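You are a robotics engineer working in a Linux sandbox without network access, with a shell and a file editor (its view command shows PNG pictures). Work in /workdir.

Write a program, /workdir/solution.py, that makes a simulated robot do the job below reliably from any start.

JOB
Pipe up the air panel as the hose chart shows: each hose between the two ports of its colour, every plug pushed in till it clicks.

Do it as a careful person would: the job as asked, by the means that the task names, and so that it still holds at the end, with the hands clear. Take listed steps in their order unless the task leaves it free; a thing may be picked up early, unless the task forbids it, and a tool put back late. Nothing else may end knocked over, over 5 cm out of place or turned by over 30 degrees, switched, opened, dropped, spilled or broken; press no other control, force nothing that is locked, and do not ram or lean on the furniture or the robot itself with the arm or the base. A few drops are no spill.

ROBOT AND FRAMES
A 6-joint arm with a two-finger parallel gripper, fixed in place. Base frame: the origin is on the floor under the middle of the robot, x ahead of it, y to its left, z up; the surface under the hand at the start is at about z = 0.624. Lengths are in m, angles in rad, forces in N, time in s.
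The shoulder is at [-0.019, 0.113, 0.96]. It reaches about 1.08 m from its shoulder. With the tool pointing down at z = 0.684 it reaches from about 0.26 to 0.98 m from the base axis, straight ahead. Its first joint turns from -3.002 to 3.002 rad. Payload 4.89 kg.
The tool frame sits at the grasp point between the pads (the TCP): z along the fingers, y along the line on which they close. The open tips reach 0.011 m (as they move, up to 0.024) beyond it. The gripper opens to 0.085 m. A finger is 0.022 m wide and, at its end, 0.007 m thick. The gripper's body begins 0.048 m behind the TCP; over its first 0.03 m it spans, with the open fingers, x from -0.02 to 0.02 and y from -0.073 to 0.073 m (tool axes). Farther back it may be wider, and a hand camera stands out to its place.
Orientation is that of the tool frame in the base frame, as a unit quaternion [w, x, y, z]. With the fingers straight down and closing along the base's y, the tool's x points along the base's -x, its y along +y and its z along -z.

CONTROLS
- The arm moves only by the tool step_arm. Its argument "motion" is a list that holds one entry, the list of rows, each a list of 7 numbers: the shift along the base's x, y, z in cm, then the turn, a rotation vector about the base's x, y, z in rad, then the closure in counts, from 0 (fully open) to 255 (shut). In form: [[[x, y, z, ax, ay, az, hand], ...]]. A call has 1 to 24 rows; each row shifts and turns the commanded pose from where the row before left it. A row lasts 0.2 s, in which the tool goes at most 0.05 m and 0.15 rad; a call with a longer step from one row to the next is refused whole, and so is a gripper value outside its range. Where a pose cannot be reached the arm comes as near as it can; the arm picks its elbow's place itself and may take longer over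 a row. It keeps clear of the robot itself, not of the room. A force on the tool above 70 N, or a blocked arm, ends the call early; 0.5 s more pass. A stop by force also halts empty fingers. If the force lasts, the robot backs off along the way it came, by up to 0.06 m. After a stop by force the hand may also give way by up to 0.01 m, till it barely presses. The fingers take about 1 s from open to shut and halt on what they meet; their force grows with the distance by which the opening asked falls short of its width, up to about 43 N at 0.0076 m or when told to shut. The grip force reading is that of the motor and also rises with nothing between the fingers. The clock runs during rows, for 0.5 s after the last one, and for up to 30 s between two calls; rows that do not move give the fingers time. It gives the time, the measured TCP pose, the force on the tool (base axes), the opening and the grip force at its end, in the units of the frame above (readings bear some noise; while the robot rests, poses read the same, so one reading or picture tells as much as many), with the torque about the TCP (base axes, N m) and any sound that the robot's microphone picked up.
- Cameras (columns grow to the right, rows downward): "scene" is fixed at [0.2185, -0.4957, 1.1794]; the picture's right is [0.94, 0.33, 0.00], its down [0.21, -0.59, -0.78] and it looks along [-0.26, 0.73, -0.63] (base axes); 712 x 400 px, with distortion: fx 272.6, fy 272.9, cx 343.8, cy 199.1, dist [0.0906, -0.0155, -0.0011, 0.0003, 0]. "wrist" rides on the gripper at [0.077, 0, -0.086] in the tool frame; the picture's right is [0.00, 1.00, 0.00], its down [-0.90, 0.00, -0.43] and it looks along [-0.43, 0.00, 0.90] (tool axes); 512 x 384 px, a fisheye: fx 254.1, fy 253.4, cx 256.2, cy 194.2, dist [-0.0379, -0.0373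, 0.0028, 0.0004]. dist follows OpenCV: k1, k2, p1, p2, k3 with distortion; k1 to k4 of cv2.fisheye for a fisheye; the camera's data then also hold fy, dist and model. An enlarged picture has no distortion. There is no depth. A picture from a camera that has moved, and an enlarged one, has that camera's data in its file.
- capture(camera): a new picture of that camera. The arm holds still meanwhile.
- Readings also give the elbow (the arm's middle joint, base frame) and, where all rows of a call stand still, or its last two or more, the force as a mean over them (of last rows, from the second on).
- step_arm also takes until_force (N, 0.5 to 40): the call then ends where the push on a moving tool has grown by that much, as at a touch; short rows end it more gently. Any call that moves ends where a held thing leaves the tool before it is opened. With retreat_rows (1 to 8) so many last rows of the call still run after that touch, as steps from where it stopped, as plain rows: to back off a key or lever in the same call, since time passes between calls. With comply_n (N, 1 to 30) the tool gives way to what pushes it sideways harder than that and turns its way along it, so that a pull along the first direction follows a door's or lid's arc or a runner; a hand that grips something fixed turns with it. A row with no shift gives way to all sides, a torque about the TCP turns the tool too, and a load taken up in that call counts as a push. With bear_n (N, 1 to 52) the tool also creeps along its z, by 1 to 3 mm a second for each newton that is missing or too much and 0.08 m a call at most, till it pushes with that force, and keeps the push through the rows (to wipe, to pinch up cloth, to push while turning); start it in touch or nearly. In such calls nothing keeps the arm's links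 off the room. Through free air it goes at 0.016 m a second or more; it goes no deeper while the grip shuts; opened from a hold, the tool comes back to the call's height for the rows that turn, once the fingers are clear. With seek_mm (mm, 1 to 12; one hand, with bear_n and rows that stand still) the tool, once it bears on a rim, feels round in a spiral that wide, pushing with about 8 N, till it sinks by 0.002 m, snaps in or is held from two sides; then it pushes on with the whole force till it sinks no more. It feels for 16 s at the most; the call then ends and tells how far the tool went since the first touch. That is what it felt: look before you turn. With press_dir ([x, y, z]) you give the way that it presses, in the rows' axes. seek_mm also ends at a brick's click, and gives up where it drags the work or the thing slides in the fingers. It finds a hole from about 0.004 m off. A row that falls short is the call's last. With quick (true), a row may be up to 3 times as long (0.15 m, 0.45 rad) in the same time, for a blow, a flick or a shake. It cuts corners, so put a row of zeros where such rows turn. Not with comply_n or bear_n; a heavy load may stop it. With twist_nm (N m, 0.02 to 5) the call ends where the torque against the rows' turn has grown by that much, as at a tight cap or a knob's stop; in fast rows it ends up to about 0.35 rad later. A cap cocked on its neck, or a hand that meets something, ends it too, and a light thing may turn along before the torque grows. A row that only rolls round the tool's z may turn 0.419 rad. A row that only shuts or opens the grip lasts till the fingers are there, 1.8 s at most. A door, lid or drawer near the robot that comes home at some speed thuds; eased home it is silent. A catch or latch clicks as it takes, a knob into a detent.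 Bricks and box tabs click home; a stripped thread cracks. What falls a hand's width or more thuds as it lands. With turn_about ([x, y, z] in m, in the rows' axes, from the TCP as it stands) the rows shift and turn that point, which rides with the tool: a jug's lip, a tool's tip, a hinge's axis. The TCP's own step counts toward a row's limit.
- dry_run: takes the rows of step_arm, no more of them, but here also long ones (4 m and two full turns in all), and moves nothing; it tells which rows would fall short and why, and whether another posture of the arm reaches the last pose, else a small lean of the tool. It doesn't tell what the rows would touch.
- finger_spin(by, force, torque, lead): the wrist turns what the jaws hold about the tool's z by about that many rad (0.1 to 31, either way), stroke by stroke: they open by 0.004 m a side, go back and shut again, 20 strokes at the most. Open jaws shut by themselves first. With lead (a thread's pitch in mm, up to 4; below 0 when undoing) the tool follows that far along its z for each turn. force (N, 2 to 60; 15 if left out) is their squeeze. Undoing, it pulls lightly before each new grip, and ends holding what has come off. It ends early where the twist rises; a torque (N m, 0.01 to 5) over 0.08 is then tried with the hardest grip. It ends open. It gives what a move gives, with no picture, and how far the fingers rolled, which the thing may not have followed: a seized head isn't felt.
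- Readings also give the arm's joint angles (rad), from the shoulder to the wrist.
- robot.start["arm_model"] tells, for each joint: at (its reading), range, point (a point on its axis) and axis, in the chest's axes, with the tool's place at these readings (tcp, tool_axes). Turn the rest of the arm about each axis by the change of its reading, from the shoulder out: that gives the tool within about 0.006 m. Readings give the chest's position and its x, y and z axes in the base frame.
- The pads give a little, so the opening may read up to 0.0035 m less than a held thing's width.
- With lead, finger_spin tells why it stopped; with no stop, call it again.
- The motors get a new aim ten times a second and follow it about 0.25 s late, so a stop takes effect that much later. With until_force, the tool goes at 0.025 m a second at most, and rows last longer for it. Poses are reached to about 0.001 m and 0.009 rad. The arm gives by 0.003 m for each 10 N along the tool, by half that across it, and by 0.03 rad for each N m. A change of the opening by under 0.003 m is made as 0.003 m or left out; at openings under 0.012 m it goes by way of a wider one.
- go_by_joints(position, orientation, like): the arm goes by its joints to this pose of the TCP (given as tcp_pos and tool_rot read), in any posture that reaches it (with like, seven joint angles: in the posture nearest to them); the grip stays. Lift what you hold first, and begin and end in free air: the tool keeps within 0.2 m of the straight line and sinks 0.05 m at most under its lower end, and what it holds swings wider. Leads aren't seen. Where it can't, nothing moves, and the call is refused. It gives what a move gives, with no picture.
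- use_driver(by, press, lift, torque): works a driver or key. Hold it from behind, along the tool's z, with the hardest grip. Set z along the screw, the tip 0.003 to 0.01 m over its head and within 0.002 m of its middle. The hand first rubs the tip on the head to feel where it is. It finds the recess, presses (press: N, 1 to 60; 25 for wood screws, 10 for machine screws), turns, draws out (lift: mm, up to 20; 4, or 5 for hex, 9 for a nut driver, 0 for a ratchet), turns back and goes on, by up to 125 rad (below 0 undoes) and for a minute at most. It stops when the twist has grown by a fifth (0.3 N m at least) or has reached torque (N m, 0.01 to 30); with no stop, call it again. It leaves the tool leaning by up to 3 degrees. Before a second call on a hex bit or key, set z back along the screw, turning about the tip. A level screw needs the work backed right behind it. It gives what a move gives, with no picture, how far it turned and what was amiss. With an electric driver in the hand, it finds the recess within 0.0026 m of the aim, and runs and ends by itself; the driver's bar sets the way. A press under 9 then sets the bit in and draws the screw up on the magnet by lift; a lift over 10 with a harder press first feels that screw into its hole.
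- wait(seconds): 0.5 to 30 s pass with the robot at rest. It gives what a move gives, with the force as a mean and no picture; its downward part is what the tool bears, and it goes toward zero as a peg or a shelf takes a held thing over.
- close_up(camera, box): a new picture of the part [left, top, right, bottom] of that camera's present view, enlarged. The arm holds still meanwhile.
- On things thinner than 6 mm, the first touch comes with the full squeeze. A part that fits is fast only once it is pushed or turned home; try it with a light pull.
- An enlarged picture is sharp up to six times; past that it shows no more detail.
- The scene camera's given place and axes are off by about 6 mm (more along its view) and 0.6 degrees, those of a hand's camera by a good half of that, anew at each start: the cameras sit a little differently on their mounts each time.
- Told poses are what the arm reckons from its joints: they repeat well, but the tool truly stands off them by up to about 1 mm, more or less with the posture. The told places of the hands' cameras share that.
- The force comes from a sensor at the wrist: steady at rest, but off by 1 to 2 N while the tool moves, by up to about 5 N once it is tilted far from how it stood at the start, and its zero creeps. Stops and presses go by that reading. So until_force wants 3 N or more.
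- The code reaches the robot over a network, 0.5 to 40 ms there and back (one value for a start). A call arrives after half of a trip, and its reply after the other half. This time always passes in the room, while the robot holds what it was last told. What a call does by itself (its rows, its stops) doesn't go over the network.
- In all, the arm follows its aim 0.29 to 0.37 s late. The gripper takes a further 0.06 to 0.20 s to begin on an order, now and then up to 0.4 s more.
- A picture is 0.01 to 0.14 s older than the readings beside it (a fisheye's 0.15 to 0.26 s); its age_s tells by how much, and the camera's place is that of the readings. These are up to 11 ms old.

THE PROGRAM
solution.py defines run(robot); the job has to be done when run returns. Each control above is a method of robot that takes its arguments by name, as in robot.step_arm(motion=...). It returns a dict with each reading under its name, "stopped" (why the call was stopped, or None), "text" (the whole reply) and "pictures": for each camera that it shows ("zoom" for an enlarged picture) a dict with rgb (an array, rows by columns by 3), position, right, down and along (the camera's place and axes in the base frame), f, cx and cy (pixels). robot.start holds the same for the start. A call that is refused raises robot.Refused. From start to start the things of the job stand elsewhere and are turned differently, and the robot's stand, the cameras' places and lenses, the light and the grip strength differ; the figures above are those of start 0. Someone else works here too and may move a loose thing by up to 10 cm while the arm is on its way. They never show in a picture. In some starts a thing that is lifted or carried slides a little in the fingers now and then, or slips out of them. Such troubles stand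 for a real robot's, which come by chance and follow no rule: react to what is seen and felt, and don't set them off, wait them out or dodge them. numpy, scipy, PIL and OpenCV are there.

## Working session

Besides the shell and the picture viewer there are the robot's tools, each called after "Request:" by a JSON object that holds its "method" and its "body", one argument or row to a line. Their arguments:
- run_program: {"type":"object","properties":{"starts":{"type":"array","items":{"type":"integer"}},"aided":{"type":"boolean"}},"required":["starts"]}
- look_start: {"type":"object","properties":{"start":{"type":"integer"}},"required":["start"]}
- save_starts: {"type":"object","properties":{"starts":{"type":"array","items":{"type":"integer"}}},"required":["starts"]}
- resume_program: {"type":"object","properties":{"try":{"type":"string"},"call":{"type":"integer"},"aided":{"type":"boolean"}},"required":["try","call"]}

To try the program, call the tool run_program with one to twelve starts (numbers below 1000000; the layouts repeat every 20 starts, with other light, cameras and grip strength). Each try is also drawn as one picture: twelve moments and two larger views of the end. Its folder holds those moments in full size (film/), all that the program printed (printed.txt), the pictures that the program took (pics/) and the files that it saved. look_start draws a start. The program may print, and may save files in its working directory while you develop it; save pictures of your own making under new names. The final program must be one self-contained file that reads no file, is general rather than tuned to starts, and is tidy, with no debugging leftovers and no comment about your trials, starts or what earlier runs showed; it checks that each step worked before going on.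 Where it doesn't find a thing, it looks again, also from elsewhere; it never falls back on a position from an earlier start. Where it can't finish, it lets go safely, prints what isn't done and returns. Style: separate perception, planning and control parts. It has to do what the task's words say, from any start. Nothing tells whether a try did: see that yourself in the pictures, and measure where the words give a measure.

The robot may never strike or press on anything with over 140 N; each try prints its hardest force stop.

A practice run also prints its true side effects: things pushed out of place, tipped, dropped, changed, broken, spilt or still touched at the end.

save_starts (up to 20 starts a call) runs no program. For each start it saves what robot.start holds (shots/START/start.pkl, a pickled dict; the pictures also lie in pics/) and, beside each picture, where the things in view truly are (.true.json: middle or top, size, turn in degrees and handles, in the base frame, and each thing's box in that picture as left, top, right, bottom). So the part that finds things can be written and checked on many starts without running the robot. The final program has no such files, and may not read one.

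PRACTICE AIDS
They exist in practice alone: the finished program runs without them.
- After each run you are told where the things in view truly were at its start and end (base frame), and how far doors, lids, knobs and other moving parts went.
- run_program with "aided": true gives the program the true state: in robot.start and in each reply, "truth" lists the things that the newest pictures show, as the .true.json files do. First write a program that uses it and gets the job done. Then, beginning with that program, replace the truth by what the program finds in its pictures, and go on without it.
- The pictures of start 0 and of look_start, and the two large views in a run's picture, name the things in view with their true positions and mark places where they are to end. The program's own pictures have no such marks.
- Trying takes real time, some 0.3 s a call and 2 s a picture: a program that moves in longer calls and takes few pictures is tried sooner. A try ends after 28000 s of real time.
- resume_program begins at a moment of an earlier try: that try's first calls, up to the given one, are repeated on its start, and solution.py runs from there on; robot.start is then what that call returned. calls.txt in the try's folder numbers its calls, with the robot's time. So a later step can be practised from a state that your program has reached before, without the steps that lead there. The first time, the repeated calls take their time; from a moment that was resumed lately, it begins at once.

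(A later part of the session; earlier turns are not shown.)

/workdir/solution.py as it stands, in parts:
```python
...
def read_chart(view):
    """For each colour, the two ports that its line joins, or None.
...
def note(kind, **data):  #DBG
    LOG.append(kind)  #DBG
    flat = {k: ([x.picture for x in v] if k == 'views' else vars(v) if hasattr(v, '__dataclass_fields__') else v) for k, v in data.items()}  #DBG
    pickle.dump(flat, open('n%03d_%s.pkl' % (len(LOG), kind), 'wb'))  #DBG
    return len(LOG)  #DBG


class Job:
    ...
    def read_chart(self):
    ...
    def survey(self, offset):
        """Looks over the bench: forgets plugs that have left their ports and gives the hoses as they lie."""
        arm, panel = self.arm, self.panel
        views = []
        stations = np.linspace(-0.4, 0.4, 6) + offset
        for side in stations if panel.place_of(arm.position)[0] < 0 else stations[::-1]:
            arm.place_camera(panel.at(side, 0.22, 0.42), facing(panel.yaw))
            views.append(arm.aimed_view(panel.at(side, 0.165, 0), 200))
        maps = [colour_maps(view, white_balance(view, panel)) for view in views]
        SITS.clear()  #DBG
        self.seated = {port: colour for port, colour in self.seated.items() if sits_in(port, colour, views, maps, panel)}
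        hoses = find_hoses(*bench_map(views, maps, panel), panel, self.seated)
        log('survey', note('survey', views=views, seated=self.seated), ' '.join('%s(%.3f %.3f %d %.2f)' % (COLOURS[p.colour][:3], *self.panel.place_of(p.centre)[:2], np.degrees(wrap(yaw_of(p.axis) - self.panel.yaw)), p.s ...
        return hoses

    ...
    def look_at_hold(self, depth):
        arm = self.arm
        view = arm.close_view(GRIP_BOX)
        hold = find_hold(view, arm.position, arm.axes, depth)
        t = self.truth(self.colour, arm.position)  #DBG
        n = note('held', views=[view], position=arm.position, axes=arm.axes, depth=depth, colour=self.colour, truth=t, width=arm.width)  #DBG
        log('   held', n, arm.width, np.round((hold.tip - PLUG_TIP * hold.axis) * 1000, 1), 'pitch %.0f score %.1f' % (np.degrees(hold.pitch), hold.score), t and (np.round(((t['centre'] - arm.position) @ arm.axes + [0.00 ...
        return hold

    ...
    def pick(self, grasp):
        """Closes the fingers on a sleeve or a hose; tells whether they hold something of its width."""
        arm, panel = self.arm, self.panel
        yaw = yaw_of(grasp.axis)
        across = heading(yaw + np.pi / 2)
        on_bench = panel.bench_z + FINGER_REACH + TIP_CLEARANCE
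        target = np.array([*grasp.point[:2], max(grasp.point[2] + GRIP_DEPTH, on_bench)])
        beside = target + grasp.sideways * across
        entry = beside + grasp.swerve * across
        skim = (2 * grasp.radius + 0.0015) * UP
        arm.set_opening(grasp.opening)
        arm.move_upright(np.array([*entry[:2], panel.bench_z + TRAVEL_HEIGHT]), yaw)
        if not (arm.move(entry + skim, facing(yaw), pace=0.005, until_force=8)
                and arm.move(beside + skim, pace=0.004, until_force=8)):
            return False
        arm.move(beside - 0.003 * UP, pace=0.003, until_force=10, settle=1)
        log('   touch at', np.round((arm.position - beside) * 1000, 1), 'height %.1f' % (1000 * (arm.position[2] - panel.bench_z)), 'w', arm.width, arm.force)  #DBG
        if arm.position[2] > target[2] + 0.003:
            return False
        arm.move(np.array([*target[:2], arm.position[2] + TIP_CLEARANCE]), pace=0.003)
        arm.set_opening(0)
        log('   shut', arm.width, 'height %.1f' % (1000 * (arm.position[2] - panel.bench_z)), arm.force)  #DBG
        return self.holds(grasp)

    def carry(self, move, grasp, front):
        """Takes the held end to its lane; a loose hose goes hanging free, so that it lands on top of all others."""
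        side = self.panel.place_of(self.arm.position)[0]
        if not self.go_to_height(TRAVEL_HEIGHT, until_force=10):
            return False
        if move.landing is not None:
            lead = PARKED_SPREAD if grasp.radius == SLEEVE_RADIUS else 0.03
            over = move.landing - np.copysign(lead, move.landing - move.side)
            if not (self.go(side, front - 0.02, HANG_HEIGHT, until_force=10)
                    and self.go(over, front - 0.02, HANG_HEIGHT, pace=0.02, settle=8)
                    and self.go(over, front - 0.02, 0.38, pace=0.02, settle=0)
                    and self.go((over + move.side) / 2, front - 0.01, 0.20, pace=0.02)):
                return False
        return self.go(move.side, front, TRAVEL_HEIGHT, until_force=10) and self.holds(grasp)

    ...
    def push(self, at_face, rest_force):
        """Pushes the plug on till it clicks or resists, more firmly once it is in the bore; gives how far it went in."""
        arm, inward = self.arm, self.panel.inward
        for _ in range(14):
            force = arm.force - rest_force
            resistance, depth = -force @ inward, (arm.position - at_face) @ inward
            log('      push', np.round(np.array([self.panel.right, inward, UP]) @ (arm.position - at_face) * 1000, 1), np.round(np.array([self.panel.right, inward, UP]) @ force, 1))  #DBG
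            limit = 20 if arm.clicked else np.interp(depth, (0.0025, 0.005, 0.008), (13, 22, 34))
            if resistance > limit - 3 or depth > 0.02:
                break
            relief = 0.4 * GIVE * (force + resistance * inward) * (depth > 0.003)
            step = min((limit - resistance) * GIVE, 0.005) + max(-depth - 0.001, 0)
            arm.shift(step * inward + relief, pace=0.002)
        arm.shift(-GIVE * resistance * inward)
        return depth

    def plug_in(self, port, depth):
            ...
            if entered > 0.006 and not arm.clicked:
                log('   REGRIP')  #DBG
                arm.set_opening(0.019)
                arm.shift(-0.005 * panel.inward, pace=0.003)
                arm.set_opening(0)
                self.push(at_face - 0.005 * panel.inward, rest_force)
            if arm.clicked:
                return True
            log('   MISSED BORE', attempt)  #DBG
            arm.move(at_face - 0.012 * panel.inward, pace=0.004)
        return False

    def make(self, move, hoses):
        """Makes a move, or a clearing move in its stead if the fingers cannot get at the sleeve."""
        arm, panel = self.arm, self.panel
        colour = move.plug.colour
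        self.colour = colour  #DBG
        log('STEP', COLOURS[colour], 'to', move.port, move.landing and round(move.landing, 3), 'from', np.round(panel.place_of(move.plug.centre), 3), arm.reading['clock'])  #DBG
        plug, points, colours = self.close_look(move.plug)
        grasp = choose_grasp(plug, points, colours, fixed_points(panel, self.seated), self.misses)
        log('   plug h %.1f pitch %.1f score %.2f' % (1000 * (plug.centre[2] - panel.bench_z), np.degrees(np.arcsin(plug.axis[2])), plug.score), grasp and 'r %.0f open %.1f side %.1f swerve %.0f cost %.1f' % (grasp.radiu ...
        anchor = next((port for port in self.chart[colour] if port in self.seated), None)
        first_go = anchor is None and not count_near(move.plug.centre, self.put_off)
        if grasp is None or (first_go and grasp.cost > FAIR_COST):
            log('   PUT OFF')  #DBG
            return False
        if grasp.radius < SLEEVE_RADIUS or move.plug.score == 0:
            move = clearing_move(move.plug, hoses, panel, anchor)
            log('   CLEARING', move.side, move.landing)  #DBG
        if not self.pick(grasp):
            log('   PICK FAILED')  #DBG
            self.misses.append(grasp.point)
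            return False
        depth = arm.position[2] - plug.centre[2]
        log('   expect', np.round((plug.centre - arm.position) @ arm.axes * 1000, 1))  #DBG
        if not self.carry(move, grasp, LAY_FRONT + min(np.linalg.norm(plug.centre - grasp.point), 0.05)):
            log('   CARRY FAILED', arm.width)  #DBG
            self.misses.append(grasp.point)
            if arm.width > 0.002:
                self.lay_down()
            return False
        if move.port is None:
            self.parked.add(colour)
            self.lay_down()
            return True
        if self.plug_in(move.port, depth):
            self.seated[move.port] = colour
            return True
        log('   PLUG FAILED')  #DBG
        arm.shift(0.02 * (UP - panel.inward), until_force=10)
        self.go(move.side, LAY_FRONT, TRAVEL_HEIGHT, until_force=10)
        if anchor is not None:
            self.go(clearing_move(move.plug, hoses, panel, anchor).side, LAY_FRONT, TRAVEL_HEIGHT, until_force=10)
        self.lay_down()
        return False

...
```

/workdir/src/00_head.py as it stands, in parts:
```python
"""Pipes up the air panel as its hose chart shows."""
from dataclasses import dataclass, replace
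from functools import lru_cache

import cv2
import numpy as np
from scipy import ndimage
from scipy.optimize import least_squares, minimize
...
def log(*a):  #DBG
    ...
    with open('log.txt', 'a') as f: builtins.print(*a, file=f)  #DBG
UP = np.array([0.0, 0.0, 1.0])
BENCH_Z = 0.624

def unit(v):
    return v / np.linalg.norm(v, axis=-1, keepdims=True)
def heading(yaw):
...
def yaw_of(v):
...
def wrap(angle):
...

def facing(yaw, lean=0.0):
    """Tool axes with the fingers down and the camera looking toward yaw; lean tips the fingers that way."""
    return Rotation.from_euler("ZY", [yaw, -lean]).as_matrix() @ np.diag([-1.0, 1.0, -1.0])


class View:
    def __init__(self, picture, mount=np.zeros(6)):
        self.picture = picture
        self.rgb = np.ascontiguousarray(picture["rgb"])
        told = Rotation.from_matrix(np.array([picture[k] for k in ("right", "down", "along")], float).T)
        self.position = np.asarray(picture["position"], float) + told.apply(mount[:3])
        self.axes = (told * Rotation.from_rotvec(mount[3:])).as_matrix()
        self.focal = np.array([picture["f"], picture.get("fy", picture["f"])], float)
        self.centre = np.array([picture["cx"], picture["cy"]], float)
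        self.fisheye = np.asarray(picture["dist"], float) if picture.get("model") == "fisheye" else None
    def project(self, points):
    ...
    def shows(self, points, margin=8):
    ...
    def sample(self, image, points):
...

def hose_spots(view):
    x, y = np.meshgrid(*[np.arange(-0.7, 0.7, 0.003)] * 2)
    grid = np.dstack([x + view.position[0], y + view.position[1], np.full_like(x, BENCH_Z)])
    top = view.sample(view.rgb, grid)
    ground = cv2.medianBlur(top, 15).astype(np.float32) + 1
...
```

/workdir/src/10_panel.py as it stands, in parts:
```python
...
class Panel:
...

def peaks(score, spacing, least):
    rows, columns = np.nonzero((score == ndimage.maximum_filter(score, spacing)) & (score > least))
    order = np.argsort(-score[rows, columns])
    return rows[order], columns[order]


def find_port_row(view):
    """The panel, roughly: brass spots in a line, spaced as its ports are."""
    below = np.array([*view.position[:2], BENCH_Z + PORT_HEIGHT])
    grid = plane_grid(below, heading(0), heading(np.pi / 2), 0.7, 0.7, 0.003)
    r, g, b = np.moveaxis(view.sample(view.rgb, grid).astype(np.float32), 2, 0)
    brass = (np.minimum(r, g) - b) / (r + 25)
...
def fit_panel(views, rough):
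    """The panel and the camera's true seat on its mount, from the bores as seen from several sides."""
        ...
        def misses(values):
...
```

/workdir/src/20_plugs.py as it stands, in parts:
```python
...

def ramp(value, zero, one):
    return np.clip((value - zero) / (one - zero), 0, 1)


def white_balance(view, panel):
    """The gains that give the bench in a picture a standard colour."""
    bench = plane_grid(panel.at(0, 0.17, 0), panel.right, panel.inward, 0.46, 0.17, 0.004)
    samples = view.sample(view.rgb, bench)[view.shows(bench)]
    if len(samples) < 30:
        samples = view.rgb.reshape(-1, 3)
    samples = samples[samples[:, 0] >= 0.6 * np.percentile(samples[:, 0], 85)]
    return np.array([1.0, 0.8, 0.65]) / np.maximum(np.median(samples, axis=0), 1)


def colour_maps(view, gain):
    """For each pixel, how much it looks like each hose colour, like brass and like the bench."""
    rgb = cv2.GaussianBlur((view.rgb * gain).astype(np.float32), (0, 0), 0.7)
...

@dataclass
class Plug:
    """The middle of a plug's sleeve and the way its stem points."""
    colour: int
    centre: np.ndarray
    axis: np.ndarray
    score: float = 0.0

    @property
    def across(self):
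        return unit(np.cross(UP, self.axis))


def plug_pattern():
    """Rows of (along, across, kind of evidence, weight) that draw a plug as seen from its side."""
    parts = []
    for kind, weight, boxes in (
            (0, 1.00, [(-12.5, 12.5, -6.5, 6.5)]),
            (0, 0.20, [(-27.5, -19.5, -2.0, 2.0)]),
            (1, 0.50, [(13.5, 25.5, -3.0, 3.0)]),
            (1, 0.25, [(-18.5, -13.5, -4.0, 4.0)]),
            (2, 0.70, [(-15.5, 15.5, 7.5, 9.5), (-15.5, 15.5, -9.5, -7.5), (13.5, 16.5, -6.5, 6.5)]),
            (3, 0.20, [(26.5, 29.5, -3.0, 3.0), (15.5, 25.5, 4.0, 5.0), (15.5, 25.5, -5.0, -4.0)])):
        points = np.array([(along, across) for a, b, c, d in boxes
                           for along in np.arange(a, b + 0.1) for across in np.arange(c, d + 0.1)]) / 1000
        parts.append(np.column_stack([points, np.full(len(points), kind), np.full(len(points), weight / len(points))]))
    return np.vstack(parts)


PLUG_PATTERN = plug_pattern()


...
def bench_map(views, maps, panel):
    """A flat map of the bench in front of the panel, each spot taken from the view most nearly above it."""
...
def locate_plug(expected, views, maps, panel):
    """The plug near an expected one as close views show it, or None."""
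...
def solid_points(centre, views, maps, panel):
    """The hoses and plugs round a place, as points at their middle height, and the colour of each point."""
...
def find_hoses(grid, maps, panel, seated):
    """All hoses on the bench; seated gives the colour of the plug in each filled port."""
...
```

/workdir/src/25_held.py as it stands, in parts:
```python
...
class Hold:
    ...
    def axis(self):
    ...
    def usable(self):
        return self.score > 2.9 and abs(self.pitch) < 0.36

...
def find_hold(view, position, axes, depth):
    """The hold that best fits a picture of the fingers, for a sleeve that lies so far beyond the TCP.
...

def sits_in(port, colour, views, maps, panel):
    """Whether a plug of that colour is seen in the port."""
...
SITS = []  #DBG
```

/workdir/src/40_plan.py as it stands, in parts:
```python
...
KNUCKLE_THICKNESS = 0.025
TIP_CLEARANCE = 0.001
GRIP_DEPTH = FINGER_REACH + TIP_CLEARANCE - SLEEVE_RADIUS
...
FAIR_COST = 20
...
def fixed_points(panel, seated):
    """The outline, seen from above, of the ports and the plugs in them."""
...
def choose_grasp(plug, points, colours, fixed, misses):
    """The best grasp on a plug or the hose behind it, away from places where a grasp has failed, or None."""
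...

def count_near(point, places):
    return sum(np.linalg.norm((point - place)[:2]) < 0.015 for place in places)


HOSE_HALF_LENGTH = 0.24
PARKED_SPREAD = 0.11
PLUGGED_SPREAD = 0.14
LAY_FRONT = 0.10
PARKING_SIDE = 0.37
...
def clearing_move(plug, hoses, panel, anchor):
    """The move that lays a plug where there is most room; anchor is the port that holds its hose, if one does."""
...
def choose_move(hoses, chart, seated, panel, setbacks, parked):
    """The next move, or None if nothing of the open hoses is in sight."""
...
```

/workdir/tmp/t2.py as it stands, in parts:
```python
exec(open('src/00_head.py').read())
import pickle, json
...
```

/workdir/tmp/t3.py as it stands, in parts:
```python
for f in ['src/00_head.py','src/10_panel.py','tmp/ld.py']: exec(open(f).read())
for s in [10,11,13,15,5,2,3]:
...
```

```bash
cd /workdir; cp -r src tmp/src_013; python3 - <<'E'
def edit(f, *pairs):
    s=open('src/'+f).read()
    for a,b in pairs:
        assert s.count(a)==1,(f,a,s.count(a))
        s=s.replace(a,b)
    open('src/'+f,'w').write(s)

edit('00_head.py',
('''"""Pipes up the air panel as its hose chart shows."""
''','''"""Pipes up the air panel as its hose chart shows.

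The hand's camera finds the ports and reads the chart. Then, round by round, the robot surveys the bench, chooses a
plug, takes it by its sleeve and pushes it into its port till it clicks. Hoses that are in the way are laid aside first.
Lengths are in m, angles in rad and forces in N.
"""
'''),
('''UP = np.array([0.0, 0.0, 1.0])
BENCH_Z = 0.624

def unit''','''
# ---------------------------------------------------------------------------------------------------------------------
# Dimensions and geometry
# ---------------------------------------------------------------------------------------------------------------------

UP = np.array([0.0, 0.0, 1.0])
NOMINAL_BENCH_Z = 0.624

PORT_OFFSETS = np.array([-0.29, -0.25, -0.21, -0.14, -0.07, -0.03, 0.04, 0.08, 0.12, 0.16, 0.23, 0.29])
PORT_HEIGHT = 0.045
BORE_RADIUS = 0.0041
FITTING_DEPTH = 0.012

COLOURS = ("yellow", "blue", "green", "black", "red", "orange")
HOSE_RADIUS = 0.003
HOSE_HALF_LENGTH = 0.24
SLEEVE_RADIUS = 0.007
SLEEVE_HALF = 0.013
PLUG_TIP = 0.026
PLUG_TAIL = -0.019

FINGER_HALF_WIDTH = 0.011
FINGER_THICKNESS = 0.007
FINGER_REACH = 0.024
KNUCKLE_HALF_WIDTH = 0.018
KNUCKLE_THICKNESS = 0.025
FULL_OPENING = 0.0855
CAMERA_IN_TOOL = np.array([0.077, 0.0, -0.086])


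def unit'''),
('''def facing(''','''def ramp(value, zero, one):
    """Goes from 0 where the value is zero to 1 where it is one, and no further."""
    return np.clip((value - zero) / (one - zero), 0, 1)


def count_near(point, places):
    return sum(np.linalg.norm((point - place)[:2]) < 0.015 for place in places)


def plane_grid(centre, across, down, half_width, half_height, step):
    """A rectangle of points, rows by columns."""
    columns, rows = (np.arange(-n, n + 1) * step for n in (round(half_width / step), round(half_height / step)))
    return centre + columns[None, :, None] * across + rows[:, None, None] * down


def facing('''),
('''class View:
''','''@dataclass
class Panel:
    """The mouths of the ports, from left to right as the robot sees them."""
    ports: np.ndarray

    def __post_init__(self):
        self.middle = (self.ports[0] + self.ports[-1]) / 2
        self.right = unit((PORT_OFFSETS - PORT_OFFSETS.mean()) @ self.ports * [1, 1, 0])
        self.inward = np.cross(UP, self.right)
        self.yaw = yaw_of(self.inward)
        self.bench_z = self.ports[:, 2].mean() - PORT_HEIGHT

    def at(self, side, front, height):
        """The point so far right of the row's middle, in front of the ports and above the bench."""
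        side, front, height = (np.asarray(v, float)[..., None] for v in (side, front, height))
        return self.middle * [1, 1, 0] + side * self.right - front * self.inward + (self.bench_z + height) * UP

    def place_of(self, point):
        """A point's side, front and height."""
        offset = point - self.middle
        return offset @ self.right, -offset @ self.inward, point[..., 2] - self.bench_z


# ---------------------------------------------------------------------------------------------------------------------
# Perception: the panel and its chart
# ---------------------------------------------------------------------------------------------------------------------

class View:
    """A picture with its camera; mount (a shift and a turn) corrects the camera's told place."""

'''),
('''def hose_spots(view):
''','''
def peaks(score, spacing, least):
    """The rows and columns of a map's local maxima, the highest first."""
    rows, columns = np.nonzero((score == ndimage.maximum_filter(score, spacing)) & (score > least))
    order = np.argsort(-score[rows, columns])
    return rows[order], columns[order]


def hose_spots(view):
    """Points where something thin lies on the wooden bench."""
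'''),
('np.full_like(x, BENCH_Z)','np.full_like(x, NOMINAL_BENCH_Z)'))

s=open('src/10_panel.py').read(); open('src/10_panel.py','w').write('\n\n'+s[s.index('def find_port_row'):].replace('BENCH_Z','NOMINAL_BENCH_Z'))
s=open('src/20_plugs.py').read(); open('src/20_plugs.py','w').write('''

# ---------------------------------------------------------------------------------------------------------------------
# Perception: hoses and plugs
# ---------------------------------------------------------------------------------------------------------------------

BLACK, BRASS, WOOD = COLOURS.index("black"), len(COLOURS), len(COLOURS) + 1


'''+s[s.index('def white_balance'):])
s=open('src/40_plan.py').read(); open('src/40_plan.py','w').write('''

# ---------------------------------------------------------------------------------------------------------------------
# Planning: grasps
# ---------------------------------------------------------------------------------------------------------------------

'''+s[s.index('TIP_CLEARANCE = '):])
edit('40_plan.py',('''def count_near(point, places):
    return sum(np.linalg.norm((point - place)[:2]) < 0.015 for place in places)


HOSE_HALF_LENGTH = 0.24
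PARKED_SPREAD = 0.11
PLUGGED_SPREAD = 0.14
''','''# ---------------------------------------------------------------------------------------------------------------------
# Planning: the order of moves
# ---------------------------------------------------------------------------------------------------------------------

# How far apart a hose's plugs come to rest when it is lowered by one of them to the bench or to a port.
PARKED_SPREAD = 0.11
PLUGGED_SPREAD = 0.14

'''))
edit('25_held.py',('''self.score > 2.9 and abs(self.pitch) < 0.36''','''self.score > 2.5 and abs(self.pitch) < 0.36'''),
('''def sits_in(''','''def is_other_colour(colour, hold, view, gain, position, axes):
    """Whether the hose right behind a held plug is clearly not of this colour."""
    back = hold.tip + HOSE_RADIUS * np.cross(hold.axis, [0, 1, 0]) - (PLUG_TIP - PLUG_TAIL + 0.006) * hold.axis
    patch = plane_grid(back, hold.axis, np.array([0, 1, 0]), 0.003, 0.001, 0.0005)
    shares = view.sample(colour_maps(view, gain), position + patch @ axes.T).mean(axis=(0, 1))
    log('   colour', shares.round(2)[colour])  #DBG
    return shares[:len(COLOURS)].max() > shares[colour] + 0.7


def sits_in('''))
E
cat > src/50_arm.py <<'E'


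# ---------------------------------------------------------------------------------------------------------------------
# Control: the arm
# ---------------------------------------------------------------------------------------------------------------------

ROWS_PER_CALL = 24
TURN_PER_ROW = 0.13
SHUT = 255.0


def pose_of(reading):
    """The TCP's position and the tool's axes."""
    return np.array(reading["tcp_pos"], float), Rotation.from_quat(np.roll(reading["tool_rot"], -1)).as_matrix()


class Arm:
    """Moves the tool along straight lines and takes pictures with the hand's camera.

    Each move tells whether it ran to its end; clicked is set when a click is heard.
    """

    def __init__(self, robot):
        self.robot = robot
        self.reading = robot.start
        self.closure = 0.0
        self.mount = np.zeros(6)
        self.clicked = False

    @property
    def position(self):
        return pose_of(self.reading)[0]

    @property
    def axes(self):
        return pose_of(self.reading)[1]

    @property
    def force(self):
        return np.array(self.reading.get("mean force", self.reading["ft_force"]), float)

    @property
    def width(self):
        return self.reading["width"]

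    def _run(self, rows, **options):
        for first in range(0, len(rows), ROWS_PER_CALL):
            self.reading = self.robot.step_arm(motion=[rows[first:first + ROWS_PER_CALL]], **options)
            self.clicked |= any(word in str(self.reading.get("heard")) for word in ("snap", "click"))
            if self.reading.get("heard"): log('      heard', self.reading['heard'], self.reading['clock'])  #DBG
            if self.reading["stopped"]:
                log('      stop', self.reading['stopped'][:70], self.reading['clock'], self.force, 'z %.3f' % self.position[2])  #DBG
                return False
        return True

    def _still(self, count):
        return [[0.0] * 6 + [self.closure]] * count

    def shift(self, shift, turn=np.zeros(3), pace=0.04, settle=2, **options):
        """Moves the aim by so much, at most by pace in a row, and then rests for so many rows."""
        count = int(np.ceil(max(np.linalg.norm(shift) / pace, np.linalg.norm(turn) / TURN_PER_ROW, 1)))
        row = [*map(float, shift * 100 / count), *map(float, turn / count), self.closure]
        return self._run([row] * count + self._still(settle), **options)

    def move(self, position, axes=None, **options):
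        turn = np.zeros(3) if axes is None else Rotation.from_matrix(axes @ self.axes.T).as_rotvec()
        return self.shift(position - self.position, turn, **options)

    def move_upright(self, position, yaw, **options):
        """Moves with the fingers down, turning the way round that keeps the wrist within its range."""
        roll = self.reading["joint angles"][-1]
        turn = roll - wrap(roll - yaw + yaw_of(-self.axes[:, 0]))
        if abs(turn) > 2 and not self.shift((position - self.position) / 2, turn / 2 * UP, **options):
            return False
        return self.move(position, facing(yaw), **options)

    def set_opening(self, width):
        self.closure = float(np.clip(SHUT * (1 - width / FULL_OPENING), 0, SHUT))
        self._run(self._still(1))

    def place_camera(self, position, axes):
        return self.move(position - axes @ CAMERA_IN_TOOL, axes)

    def first_view(self):
        return View(self.robot.start["pictures"]["wrist"], self.mount)

    def wide_view(self):
        return View(self.robot.capture(camera="wrist")["pictures"]["wrist"], self.mount)

    def close_view(self, box):
        return View(self.robot.close_up(camera="wrist", box=[int(v) for v in box])["pictures"]["zoom"], self.mount)

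    def aimed_view(self, point, size):
        """A close view of so many pixels round a point."""
        lens, (position, axes) = self.first_view(), pose_of(self.robot.start)
        pixel = lens.project(position + axes @ self.axes.T @ (point - self.position))
        corner = np.clip(pixel - size / 2, 0, np.array(lens.rgb.shape[1::-1]) - size)
        return self.close_view([*corner, *(corner + size)])
E
cat > src/60_job.py <<'E'


# ---------------------------------------------------------------------------------------------------------------------
# Control: the job
# ---------------------------------------------------------------------------------------------------------------------

MAX_ROUNDS = 60
MAX_EMPTY_SURVEYS = 6
TRAVEL_HEIGHT = 0.11
CLEAR_HEIGHT = 0.17
HANG_HEIGHT = 0.50
SNAG_FORCE = 10
GIVE = 0.0003  # of the arm, in m for each N
GRIP_BOX = (186, 180, 326, 335)  # the part of the hand's picture that shows what the fingers hold

# Where the camera stands to see the bores: side, front, height, swing and lean.
BORE_VIEWS = ((0.00, 0.22, 0.17, 0.0, 0.85), (-0.20, 0.20, 0.17, 0.0, 0.80), (-0.30, 0.10, 0.22, -0.7, 0.30),
              (-0.19, 0.11, 0.20, 0.0, 0.15), (-0.06, 0.10, 0.22, 0.7, 0.30), (0.00, 0.11, 0.20, 0.0, 0.15),
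              (0.06, 0.10, 0.22, -0.7, 0.30), (0.19, 0.11, 0.20, 0.0, 0.15), (0.30, 0.10, 0.22, 0.7, 0.30),
              (0.20, 0.20, 0.17, 0.0, 0.80))

# How far to the right and up the aim is shifted, one go after another, while the plug meets the port's face.
BORE_SEARCH = 0.0022 * np.array([(0, 0), (0, 1), (0, -1), (0, 2), (1, 0.5), (-1, 0.5), (0, -2), (1, -0.5), (-1, -0.5)])
LOG = []  #DBG
def note(kind, **data):  #DBG
    LOG.append(kind)  #DBG
    flat = {k: ([x.picture for x in v] if k == 'views' else vars(v) if hasattr(v, '__dataclass_fields__') else v) for k, v in data.items()}  #DBG
    pickle.dump(flat, open('n%03d_%s.pkl' % (len(LOG), kind), 'wb'))  #DBG
    return len(LOG)  #DBG


class Job:
    """What is known of the panel and the hoses, and the steps that pipe it up."""

    def __init__(self, robot):
        self.arm = Arm(robot)
        self.panel = None
        self.chart = None
        self.gain = None  # the white balance of the newest view of the bench
        self.seated = {}  # the colour of the plug that has clicked into each filled port
        self.parked = set()  # hoses that have been laid aside
        self.put_off = []  # places of plugs whose move came to nothing
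        self.misses = []  # places where a grasp failed

    # Looking

    def find_panel(self):
        """Finds the ports and the camera's true seat, trying from several sides; tells whether it did."""
        arm = self.arm
        home, view = arm.position, arm.first_view()
        for turn in (0, 0.3, -0.3, 0.6, -0.6):
            if turn:
                arm.move(np.array([*arm.position[:2], home[2]]))
                arm.move(Rotation.from_rotvec(turn * UP).apply(home), facing(yaw_of(home) + turn, 0.4))
                view = arm.wide_view()
            spots = hose_spots(view)
            if len(spots) < 100:
                continue
            middle = np.median(spots, axis=0)
            yaw = yaw_of(middle)
            arm.move(middle - 0.10 * heading(yaw + turn) + 0.22 * UP, facing(yaw + turn / 2, 0.7))
            rough = find_port_row(arm.wide_view())
            fit = rough and fit_panel(self.bore_views(rough), rough)
            if fit:
                self.panel, arm.mount = fit
                note('cal', ports=self.panel.ports, mount=arm.mount)  #DBG
                return True
        return False

    def bore_views(self, panel):
        views = []
        for side, front, height, swing, lean in BORE_VIEWS:
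            self.arm.place_camera(panel.at(side, front, height), facing(panel.yaw + swing, lean))
            views.append(self.arm.close_view((116, 80, 396, 235)))
        return views

    def find_chart(self):
        """Reads the chart, trying from several places; tells whether it did."""
        for side, half_width in ((0, 125), (-0.1, 115), (0.1, 115), (-0.05, 100), (0.05, 100), (0, 145)):
            self.arm.place_camera(self.panel.at(side, 0.19, 0.30), facing(self.panel.yaw, 1.25))
            self.chart = read_chart(self.arm.close_view((256 - half_width, 10, 256 + half_width, 230)))
            if self.chart:
                return True
        return False

    def look_down(self, stations, size):
        """Views of the bench and their colour maps, for pairs of the camera's place and the point to look at."""
        views, maps = [], []
        for place, point in stations:
            self.arm.place_camera(place, facing(self.panel.yaw))
            views.append(self.arm.aimed_view(point, size))
            self.gain = white_balance(views[-1], self.panel)
            maps.append(colour_maps(views[-1], self.gain))
        return views, maps

    def survey(self, offset):
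        """Looks over the bench: forgets plugs that have left their ports and gives the hoses as they lie."""
        panel = self.panel
        sides = np.linspace(-0.4, 0.4, 6) + offset
        if panel.place_of(self.arm.position)[0] > 0:
            sides = sides[::-1]
        views, maps = self.look_down([(panel.at(side, 0.22, 0.42), panel.at(side, 0.165, 0)) for side in sides], 200)
        SITS.clear()  #DBG
        self.seated = {port: colour for port, colour in self.seated.items() if sits_in(port, colour, views, maps, panel)}
        hoses = find_hoses(*bench_map(views, maps, panel), panel, self.seated)  #DBG
        log('survey', note('survey', views=views, seated=self.seated), ' '.join('%s(%.3f %.3f %d %.2f)' % (COLOURS[p.colour][:3], *self.panel.place_of(p.centre)[:2], np.degrees(wrap(yaw_of(p.axis) - self.panel.yaw)), p.score) for h in hoses for p in h.plugs), 'sits', *SITS)  #DBG
        return hoses  #DBG
        return find_hoses(*bench_map(views, maps, panel), panel, self.seated)

    def close_look(self, expected):
        """The plug and what lies round it, as seen from three sides; a plug that does not show has no score."""
        panel = self.panel
        middle = expected.centre - 0.02 * expected.axis
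        side, front, _ = panel.place_of(middle)
        places = panel.at(side + np.array([0, -0.07, 0.07]), max(front, 0.06) + np.array([0.10, 0, 0]), 0.25)
        views, maps = self.look_down([(place, middle) for place in places], 160)
        plug = locate_plug(expected, views, maps, panel) or replace(expected, score=0.0)
        log('   look', note('look', views=views, expected=expected, plug=plug, seated=self.seated))  #DBG
        return plug, *solid_points(middle, views, maps, panel)

    def look_at_hold(self, colour, depth):
        """How the plug sits in the fingers, or None if it is not fit to be plugged in like that."""
        arm = self.arm
        view = arm.close_view(GRIP_BOX)
        hold = find_hold(view, arm.position, arm.axes, depth)
        n = note('held', views=[view], position=arm.position, axes=arm.axes, depth=depth, colour=colour, truth=None, width=arm.width)  #DBG
        log('   held', n, arm.width, np.round((hold.tip - PLUG_TIP * hold.axis) * 1000, 1), 'pitch %.0f score %.1f' % (np.degrees(hold.pitch), hold.score))  #DBG
        wrong = is_other_colour(colour, hold, view, self.gain, arm.position, arm.axes)
        return hold if hold.usable and self.holds(SLEEVE_RADIUS) and not wrong else None

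    def holds(self, radius):
        return abs(self.arm.width - 2 * radius + 0.001) < 0.003

    # Handling

    def go(self, side, front, height, **options):
        return self.arm.move_upright(self.panel.at(side, front, height), self.panel.yaw, **options)

    def go_to_height(self, height, **options):
        return self.arm.move(np.array([*self.arm.position[:2], self.panel.bench_z + height]), **options)

    def pick(self, grasp):
        """Closes the fingers on a sleeve or a hose; tells whether they hold something of its width."""
        arm, panel = self.arm, self.panel
        yaw = yaw_of(grasp.axis)
        across = heading(yaw + np.pi / 2)
        on_bench = panel.bench_z + FINGER_REACH + TIP_CLEARANCE
        target = np.array([*grasp.point[:2], max(grasp.point[2] + GRIP_DEPTH, on_bench)])
        beside = target + grasp.sideways * across
        entry = beside + grasp.swerve * across
        skim = (2 * grasp.radius + 0.0015) * UP
        arm.set_opening(grasp.opening)
        if not (arm.move_upright(np.array([*entry[:2], panel.bench_z + TRAVEL_HEIGHT]), yaw)
                and arm.move(entry + skim, facing(yaw), pace=0.005, until_force=8)
                and arm.move(beside + skim, pace=0.004, until_force=8)):
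            return False
        arm.move(beside - 0.003 * UP, pace=0.003, until_force=10, settle=1)
        log('   touch at', np.round((arm.position - beside) * 1000, 1), 'height %.1f' % (1000 * (arm.position[2] - panel.bench_z)), 'w', arm.width, arm.force)  #DBG
        if arm.position[2] > target[2] + 0.003:
            return False
        arm.move(np.array([*target[:2], arm.position[2] + TIP_CLEARANCE]), pace=0.003)
        arm.set_opening(0)
        log('   shut', arm.width, 'height %.1f' % (1000 * (arm.position[2] - panel.bench_z)), arm.force)  #DBG
        return self.holds(grasp.radius)

    def carry(self, move, grasp, front):
        """Takes the held end to its lane; a loose hose goes hanging free, so that it lands on top of all others."""
        side = self.panel.place_of(self.arm.position)[0]
        if not self.go_to_height(TRAVEL_HEIGHT, until_force=SNAG_FORCE):
            return False
        if move.landing is not None:
            lead = PARKED_SPREAD if grasp.radius == SLEEVE_RADIUS else 0.03
            over = move.landing - np.copysign(lead, move.landing - move.side)
            if not (self.go(side, front - 0.02, HANG_HEIGHT, until_force=SNAG_FORCE)
                    and self.go(over, front - 0.02, HANG_HEIGHT, pace=0.02, settle=8)
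                    and self.go(over, front - 0.02, 0.38, pace=0.02, settle=0)
                    and self.go((over + move.side) / 2, front - 0.01, 0.20, pace=0.02)):
                return False
        return self.go(move.side, front, TRAVEL_HEIGHT, until_force=SNAG_FORCE) and self.holds(grasp.radius)

    def lay_down(self):
        """Lowers whatever the fingers hold till it rests on something."""
        if self.arm.width > 0.002:
            self.go_to_height(FINGER_REACH + 0.003, until_force=4)

    def let_go(self):
        """Opens the fingers a little and draws them up and away from the panel."""
        arm = self.arm
        if arm.closure == SHUT:
            arm.set_opening(max(arm.width + 0.009, 0.023))
        if self.panel.place_of(arm.position)[2] < TRAVEL_HEIGHT:
            self.go_to_height(TRAVEL_HEIGHT, pace=0.015, settle=0)
        side, front, height = self.panel.place_of(arm.position)
        self.go(side, max(front, LAY_FRONT), max(height, CLEAR_HEIGHT), settle=0)
        arm.closure = 0.0

    def push(self, at_face, rest_force):
        """Pushes the plug on till it clicks or resists, more firmly once it is in the bore; gives how far it went in."""
        arm, inward = self.arm, self.panel.inward
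        for _ in range(14):
            force = arm.force - rest_force
            resistance, depth = -force @ inward, (arm.position - at_face) @ inward
            log('      push', np.round(np.array([self.panel.right, inward, UP]) @ (arm.position - at_face) * 1000, 1), np.round(np.array([self.panel.right, inward, UP]) @ force, 1))  #DBG
            limit = 20 if arm.clicked else np.interp(depth, (0.0025, 0.005, 0.008), (13, 22, 34))
            if resistance > limit - 3 or depth > 0.02:
                break
            relief = 0.4 * GIVE * (force + resistance * inward) * (depth > 0.003)
            step = min((limit - resistance) * GIVE, 0.005) + max(-depth - 0.001, 0)
            arm.shift(step * inward + relief, pace=0.002)
        arm.shift(-GIVE * resistance * inward)
        return depth

    def plug_in(self, port, colour, depth):
        """Puts the held plug into a port and tells whether it clicked; its sleeve lies by depth beyond the TCP."""
        arm, panel = self.arm, self.panel
        hold = self.go(PORT_OFFSETS[port], 0.05, 0.085, until_force=SNAG_FORCE) and self.look_at_hold(colour, depth)
        if not hold:
            return False
        at_face, axes = pose_at_face(panel, port, hold)
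        if not arm.move(at_face - 0.015 * panel.inward, axes, until_force=SNAG_FORCE):
            return False
        for aside, rise in BORE_SEARCH:
            hold = self.look_at_hold(colour, depth)
            if not hold:
                return False
            at_face, axes = pose_at_face(panel, port, hold)
            at_face += aside * panel.right + rise * UP
            arm.move(at_face - 0.006 * panel.inward, axes, pace=0.005, settle=3)
            rest_force, arm.clicked = arm.force, False
            if self.push(at_face, rest_force) > 0.006 and not arm.clicked:
                log('   REGRIP')  #DBG
                arm.set_opening(0.019)
                arm.shift(-0.005 * panel.inward, pace=0.003)
                arm.set_opening(0)
                self.push(at_face - 0.005 * panel.inward, rest_force)
            if arm.clicked:
                return True
            log('   MISSED BORE', aside, rise)  #DBG
            arm.move(at_face - 0.012 * panel.inward, pace=0.004)
        return False

    # The course of the job

    def setbacks(self, plug):
        """The cost of going for a plug that is doubtful or has given trouble where it lies."""
        return 4 * count_near(plug.centre, self.put_off) + 6 * ramp(plug.score, 0.6, 0.3)

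    def make(self, move, hoses):
        """Makes a move, or a clearing move if the fingers cannot get at the sleeve; tells whether it worked."""
        arm, panel, colour = self.arm, self.panel, move.plug.colour
        log('STEP', COLOURS[colour], 'to', move.port, move.landing and round(move.landing, 3), 'from', np.round(panel.place_of(move.plug.centre), 3), arm.reading['clock'])  #DBG
        plug, points, colours = self.close_look(move.plug)
        grasp = choose_grasp(plug, points, colours, fixed_points(panel, self.seated), self.misses)
        log('   plug h %.1f pitch %.1f score %.2f' % (1000 * (plug.centre[2] - panel.bench_z), np.degrees(np.arcsin(plug.axis[2])), plug.score), grasp and 'r %.0f open %.1f side %.1f swerve %.0f cost %.1f' % (grasp.radius * 1000, grasp.opening * 1000, grasp.sideways * 1000, grasp.swerve * 1000, grasp.cost))  #DBG
        anchor = next((port for port in self.chart[colour] if port in self.seated), None)
        can_wait = anchor is None and not count_near(move.plug.centre, self.put_off)
        if grasp is None or (can_wait and grasp.cost > FAIR_COST):
            log('   PUT OFF')  #DBG
            return False
        aside = clearing_move(move.plug, hoses, panel, anchor)
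        if grasp.radius < SLEEVE_RADIUS or move.plug.score == 0:
            move = aside
            log('   CLEARING', round(move.side, 3), move.landing)  #DBG
        if not self.pick(grasp):
            log('   PICK FAILED')  #DBG
            self.misses.append(grasp.point)
            return False
        depth = arm.position[2] - plug.centre[2]
        log('   expect', np.round((plug.centre - arm.position) @ arm.axes * 1000, 1))  #DBG
        if not self.carry(move, grasp, LAY_FRONT + min(np.linalg.norm(plug.centre - grasp.point), 0.05)):
            log('   CARRY FAILED', arm.width)  #DBG
            self.misses.append(grasp.point)
            self.lay_down()
            return False
        if move.port is None:
            self.parked.add(colour)
            self.lay_down()
            return True
        if self.plug_in(move.port, colour, depth):
            self.seated[move.port] = colour
            return True
        log('   PLUG FAILED')  #DBG
        arm.shift(0.02 * (UP - panel.inward), until_force=SNAG_FORCE)
        self.go(move.side, LAY_FRONT, TRAVEL_HEIGHT, until_force=SNAG_FORCE)
        if anchor is not None:
            self.go(aside.side, LAY_FRONT, TRAVEL_HEIGHT, until_force=SNAG_FORCE)
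        self.lay_down()
        return False

    def pipe_up(self):
        """Makes moves till a survey shows every port filled, or nothing more can be done."""
        empty_surveys = 0
        for number in range(MAX_ROUNDS):
            hoses = self.survey(offset=0.02 * (number % 3 - 1))
            if len(self.seated) == len(PORT_OFFSETS) or empty_surveys == MAX_EMPTY_SURVEYS:
                return
            move = choose_move(hoses, self.chart, self.seated, self.panel, self.setbacks, self.parked)
            empty_surveys = 0 if move else empty_surveys + 1
            if move:
                if not self.make(move, hoses):
                    self.put_off.append(move.plug.centre)
                self.let_go()

    def give_up(self):
        """Puts down whatever is held and takes the hand clear."""
        if self.panel:
            if self.arm.closure == SHUT:
                self.lay_down()
            self.let_go()

    def report(self):
        if self.panel is None:
            return "Not done: the panel was not found, so no hose is plugged in."
        if self.chart is None:
            return "Not done: the chart could not be read, so no hose is plugged in."
        missing = [f"{COLOURS[colour]} in port {port + 1}" for colour, ports in self.chart.items()
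                   for port in ports if port not in self.seated]
        if missing:
            return f"Not done (ports counted from the left): {', '.join(missing)}."
        return "Done: every plug clicked into its port and is seen there."


def run(robot):
    job = Job(robot)
    try:
        if job.find_panel() and job.find_chart():
            job.pipe_up()
    except robot.Refused as refusal:
        print(f"The robot refused a call: {refusal}")
        with suppress(robot.Refused):
            job.give_up()
    print(job.report())
    print('rounds', LOG.count('survey') - 1)  #DBG
E
python3 - <<'E'
s=open('/workdir/src/00_head.py').read().replace('from dataclasses','from contextlib import suppress\nfrom dataclasses'); open('/workdir/src/00_head.py','w').write(s)
s=open('/workdir/src/40_plan.py').read()
a='''# ---------------------------------------------------------------------------------------------------------------------
# Planning: the order'''
s=s.replace(a,'''def pose_at_face(panel, port, hold):
    """The TCP's position and the tool's axes that hold a plug level with its tip at a port's mouth."""
    axes = facing(panel.yaw, -hold.pitch)
    return panel.ports[port] - axes @ hold.tip, axes


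'''+a); open('/workdir/src/40_plan.py','w').write(s)
E
cat > build.sh <<'E'
#!/bin/bash
cd /workdir
if [ "$1" = final ]; then cat src/[0-9]*.py | grep -v '#DBG$' > solution.py; else cat src/[0-9]*.py > solution.py; fi
python3 -m py_compile solution.py
E
./build.sh final; awk 'length>120{print FILENAME": "FNR": "length}' solution.py; python3 -m pyflakes solution.py; ./build.sh
```

```text
solution.py: 378: 124
solution.py: 431: 123
solution.py: 609: 128
solution.py: 633: 129
solution.py: 694: 122
solution.py: 740: 126
solution.py: 1001: 121
solution.py: 1087: 121
python3.13: No module named pyflakes
```

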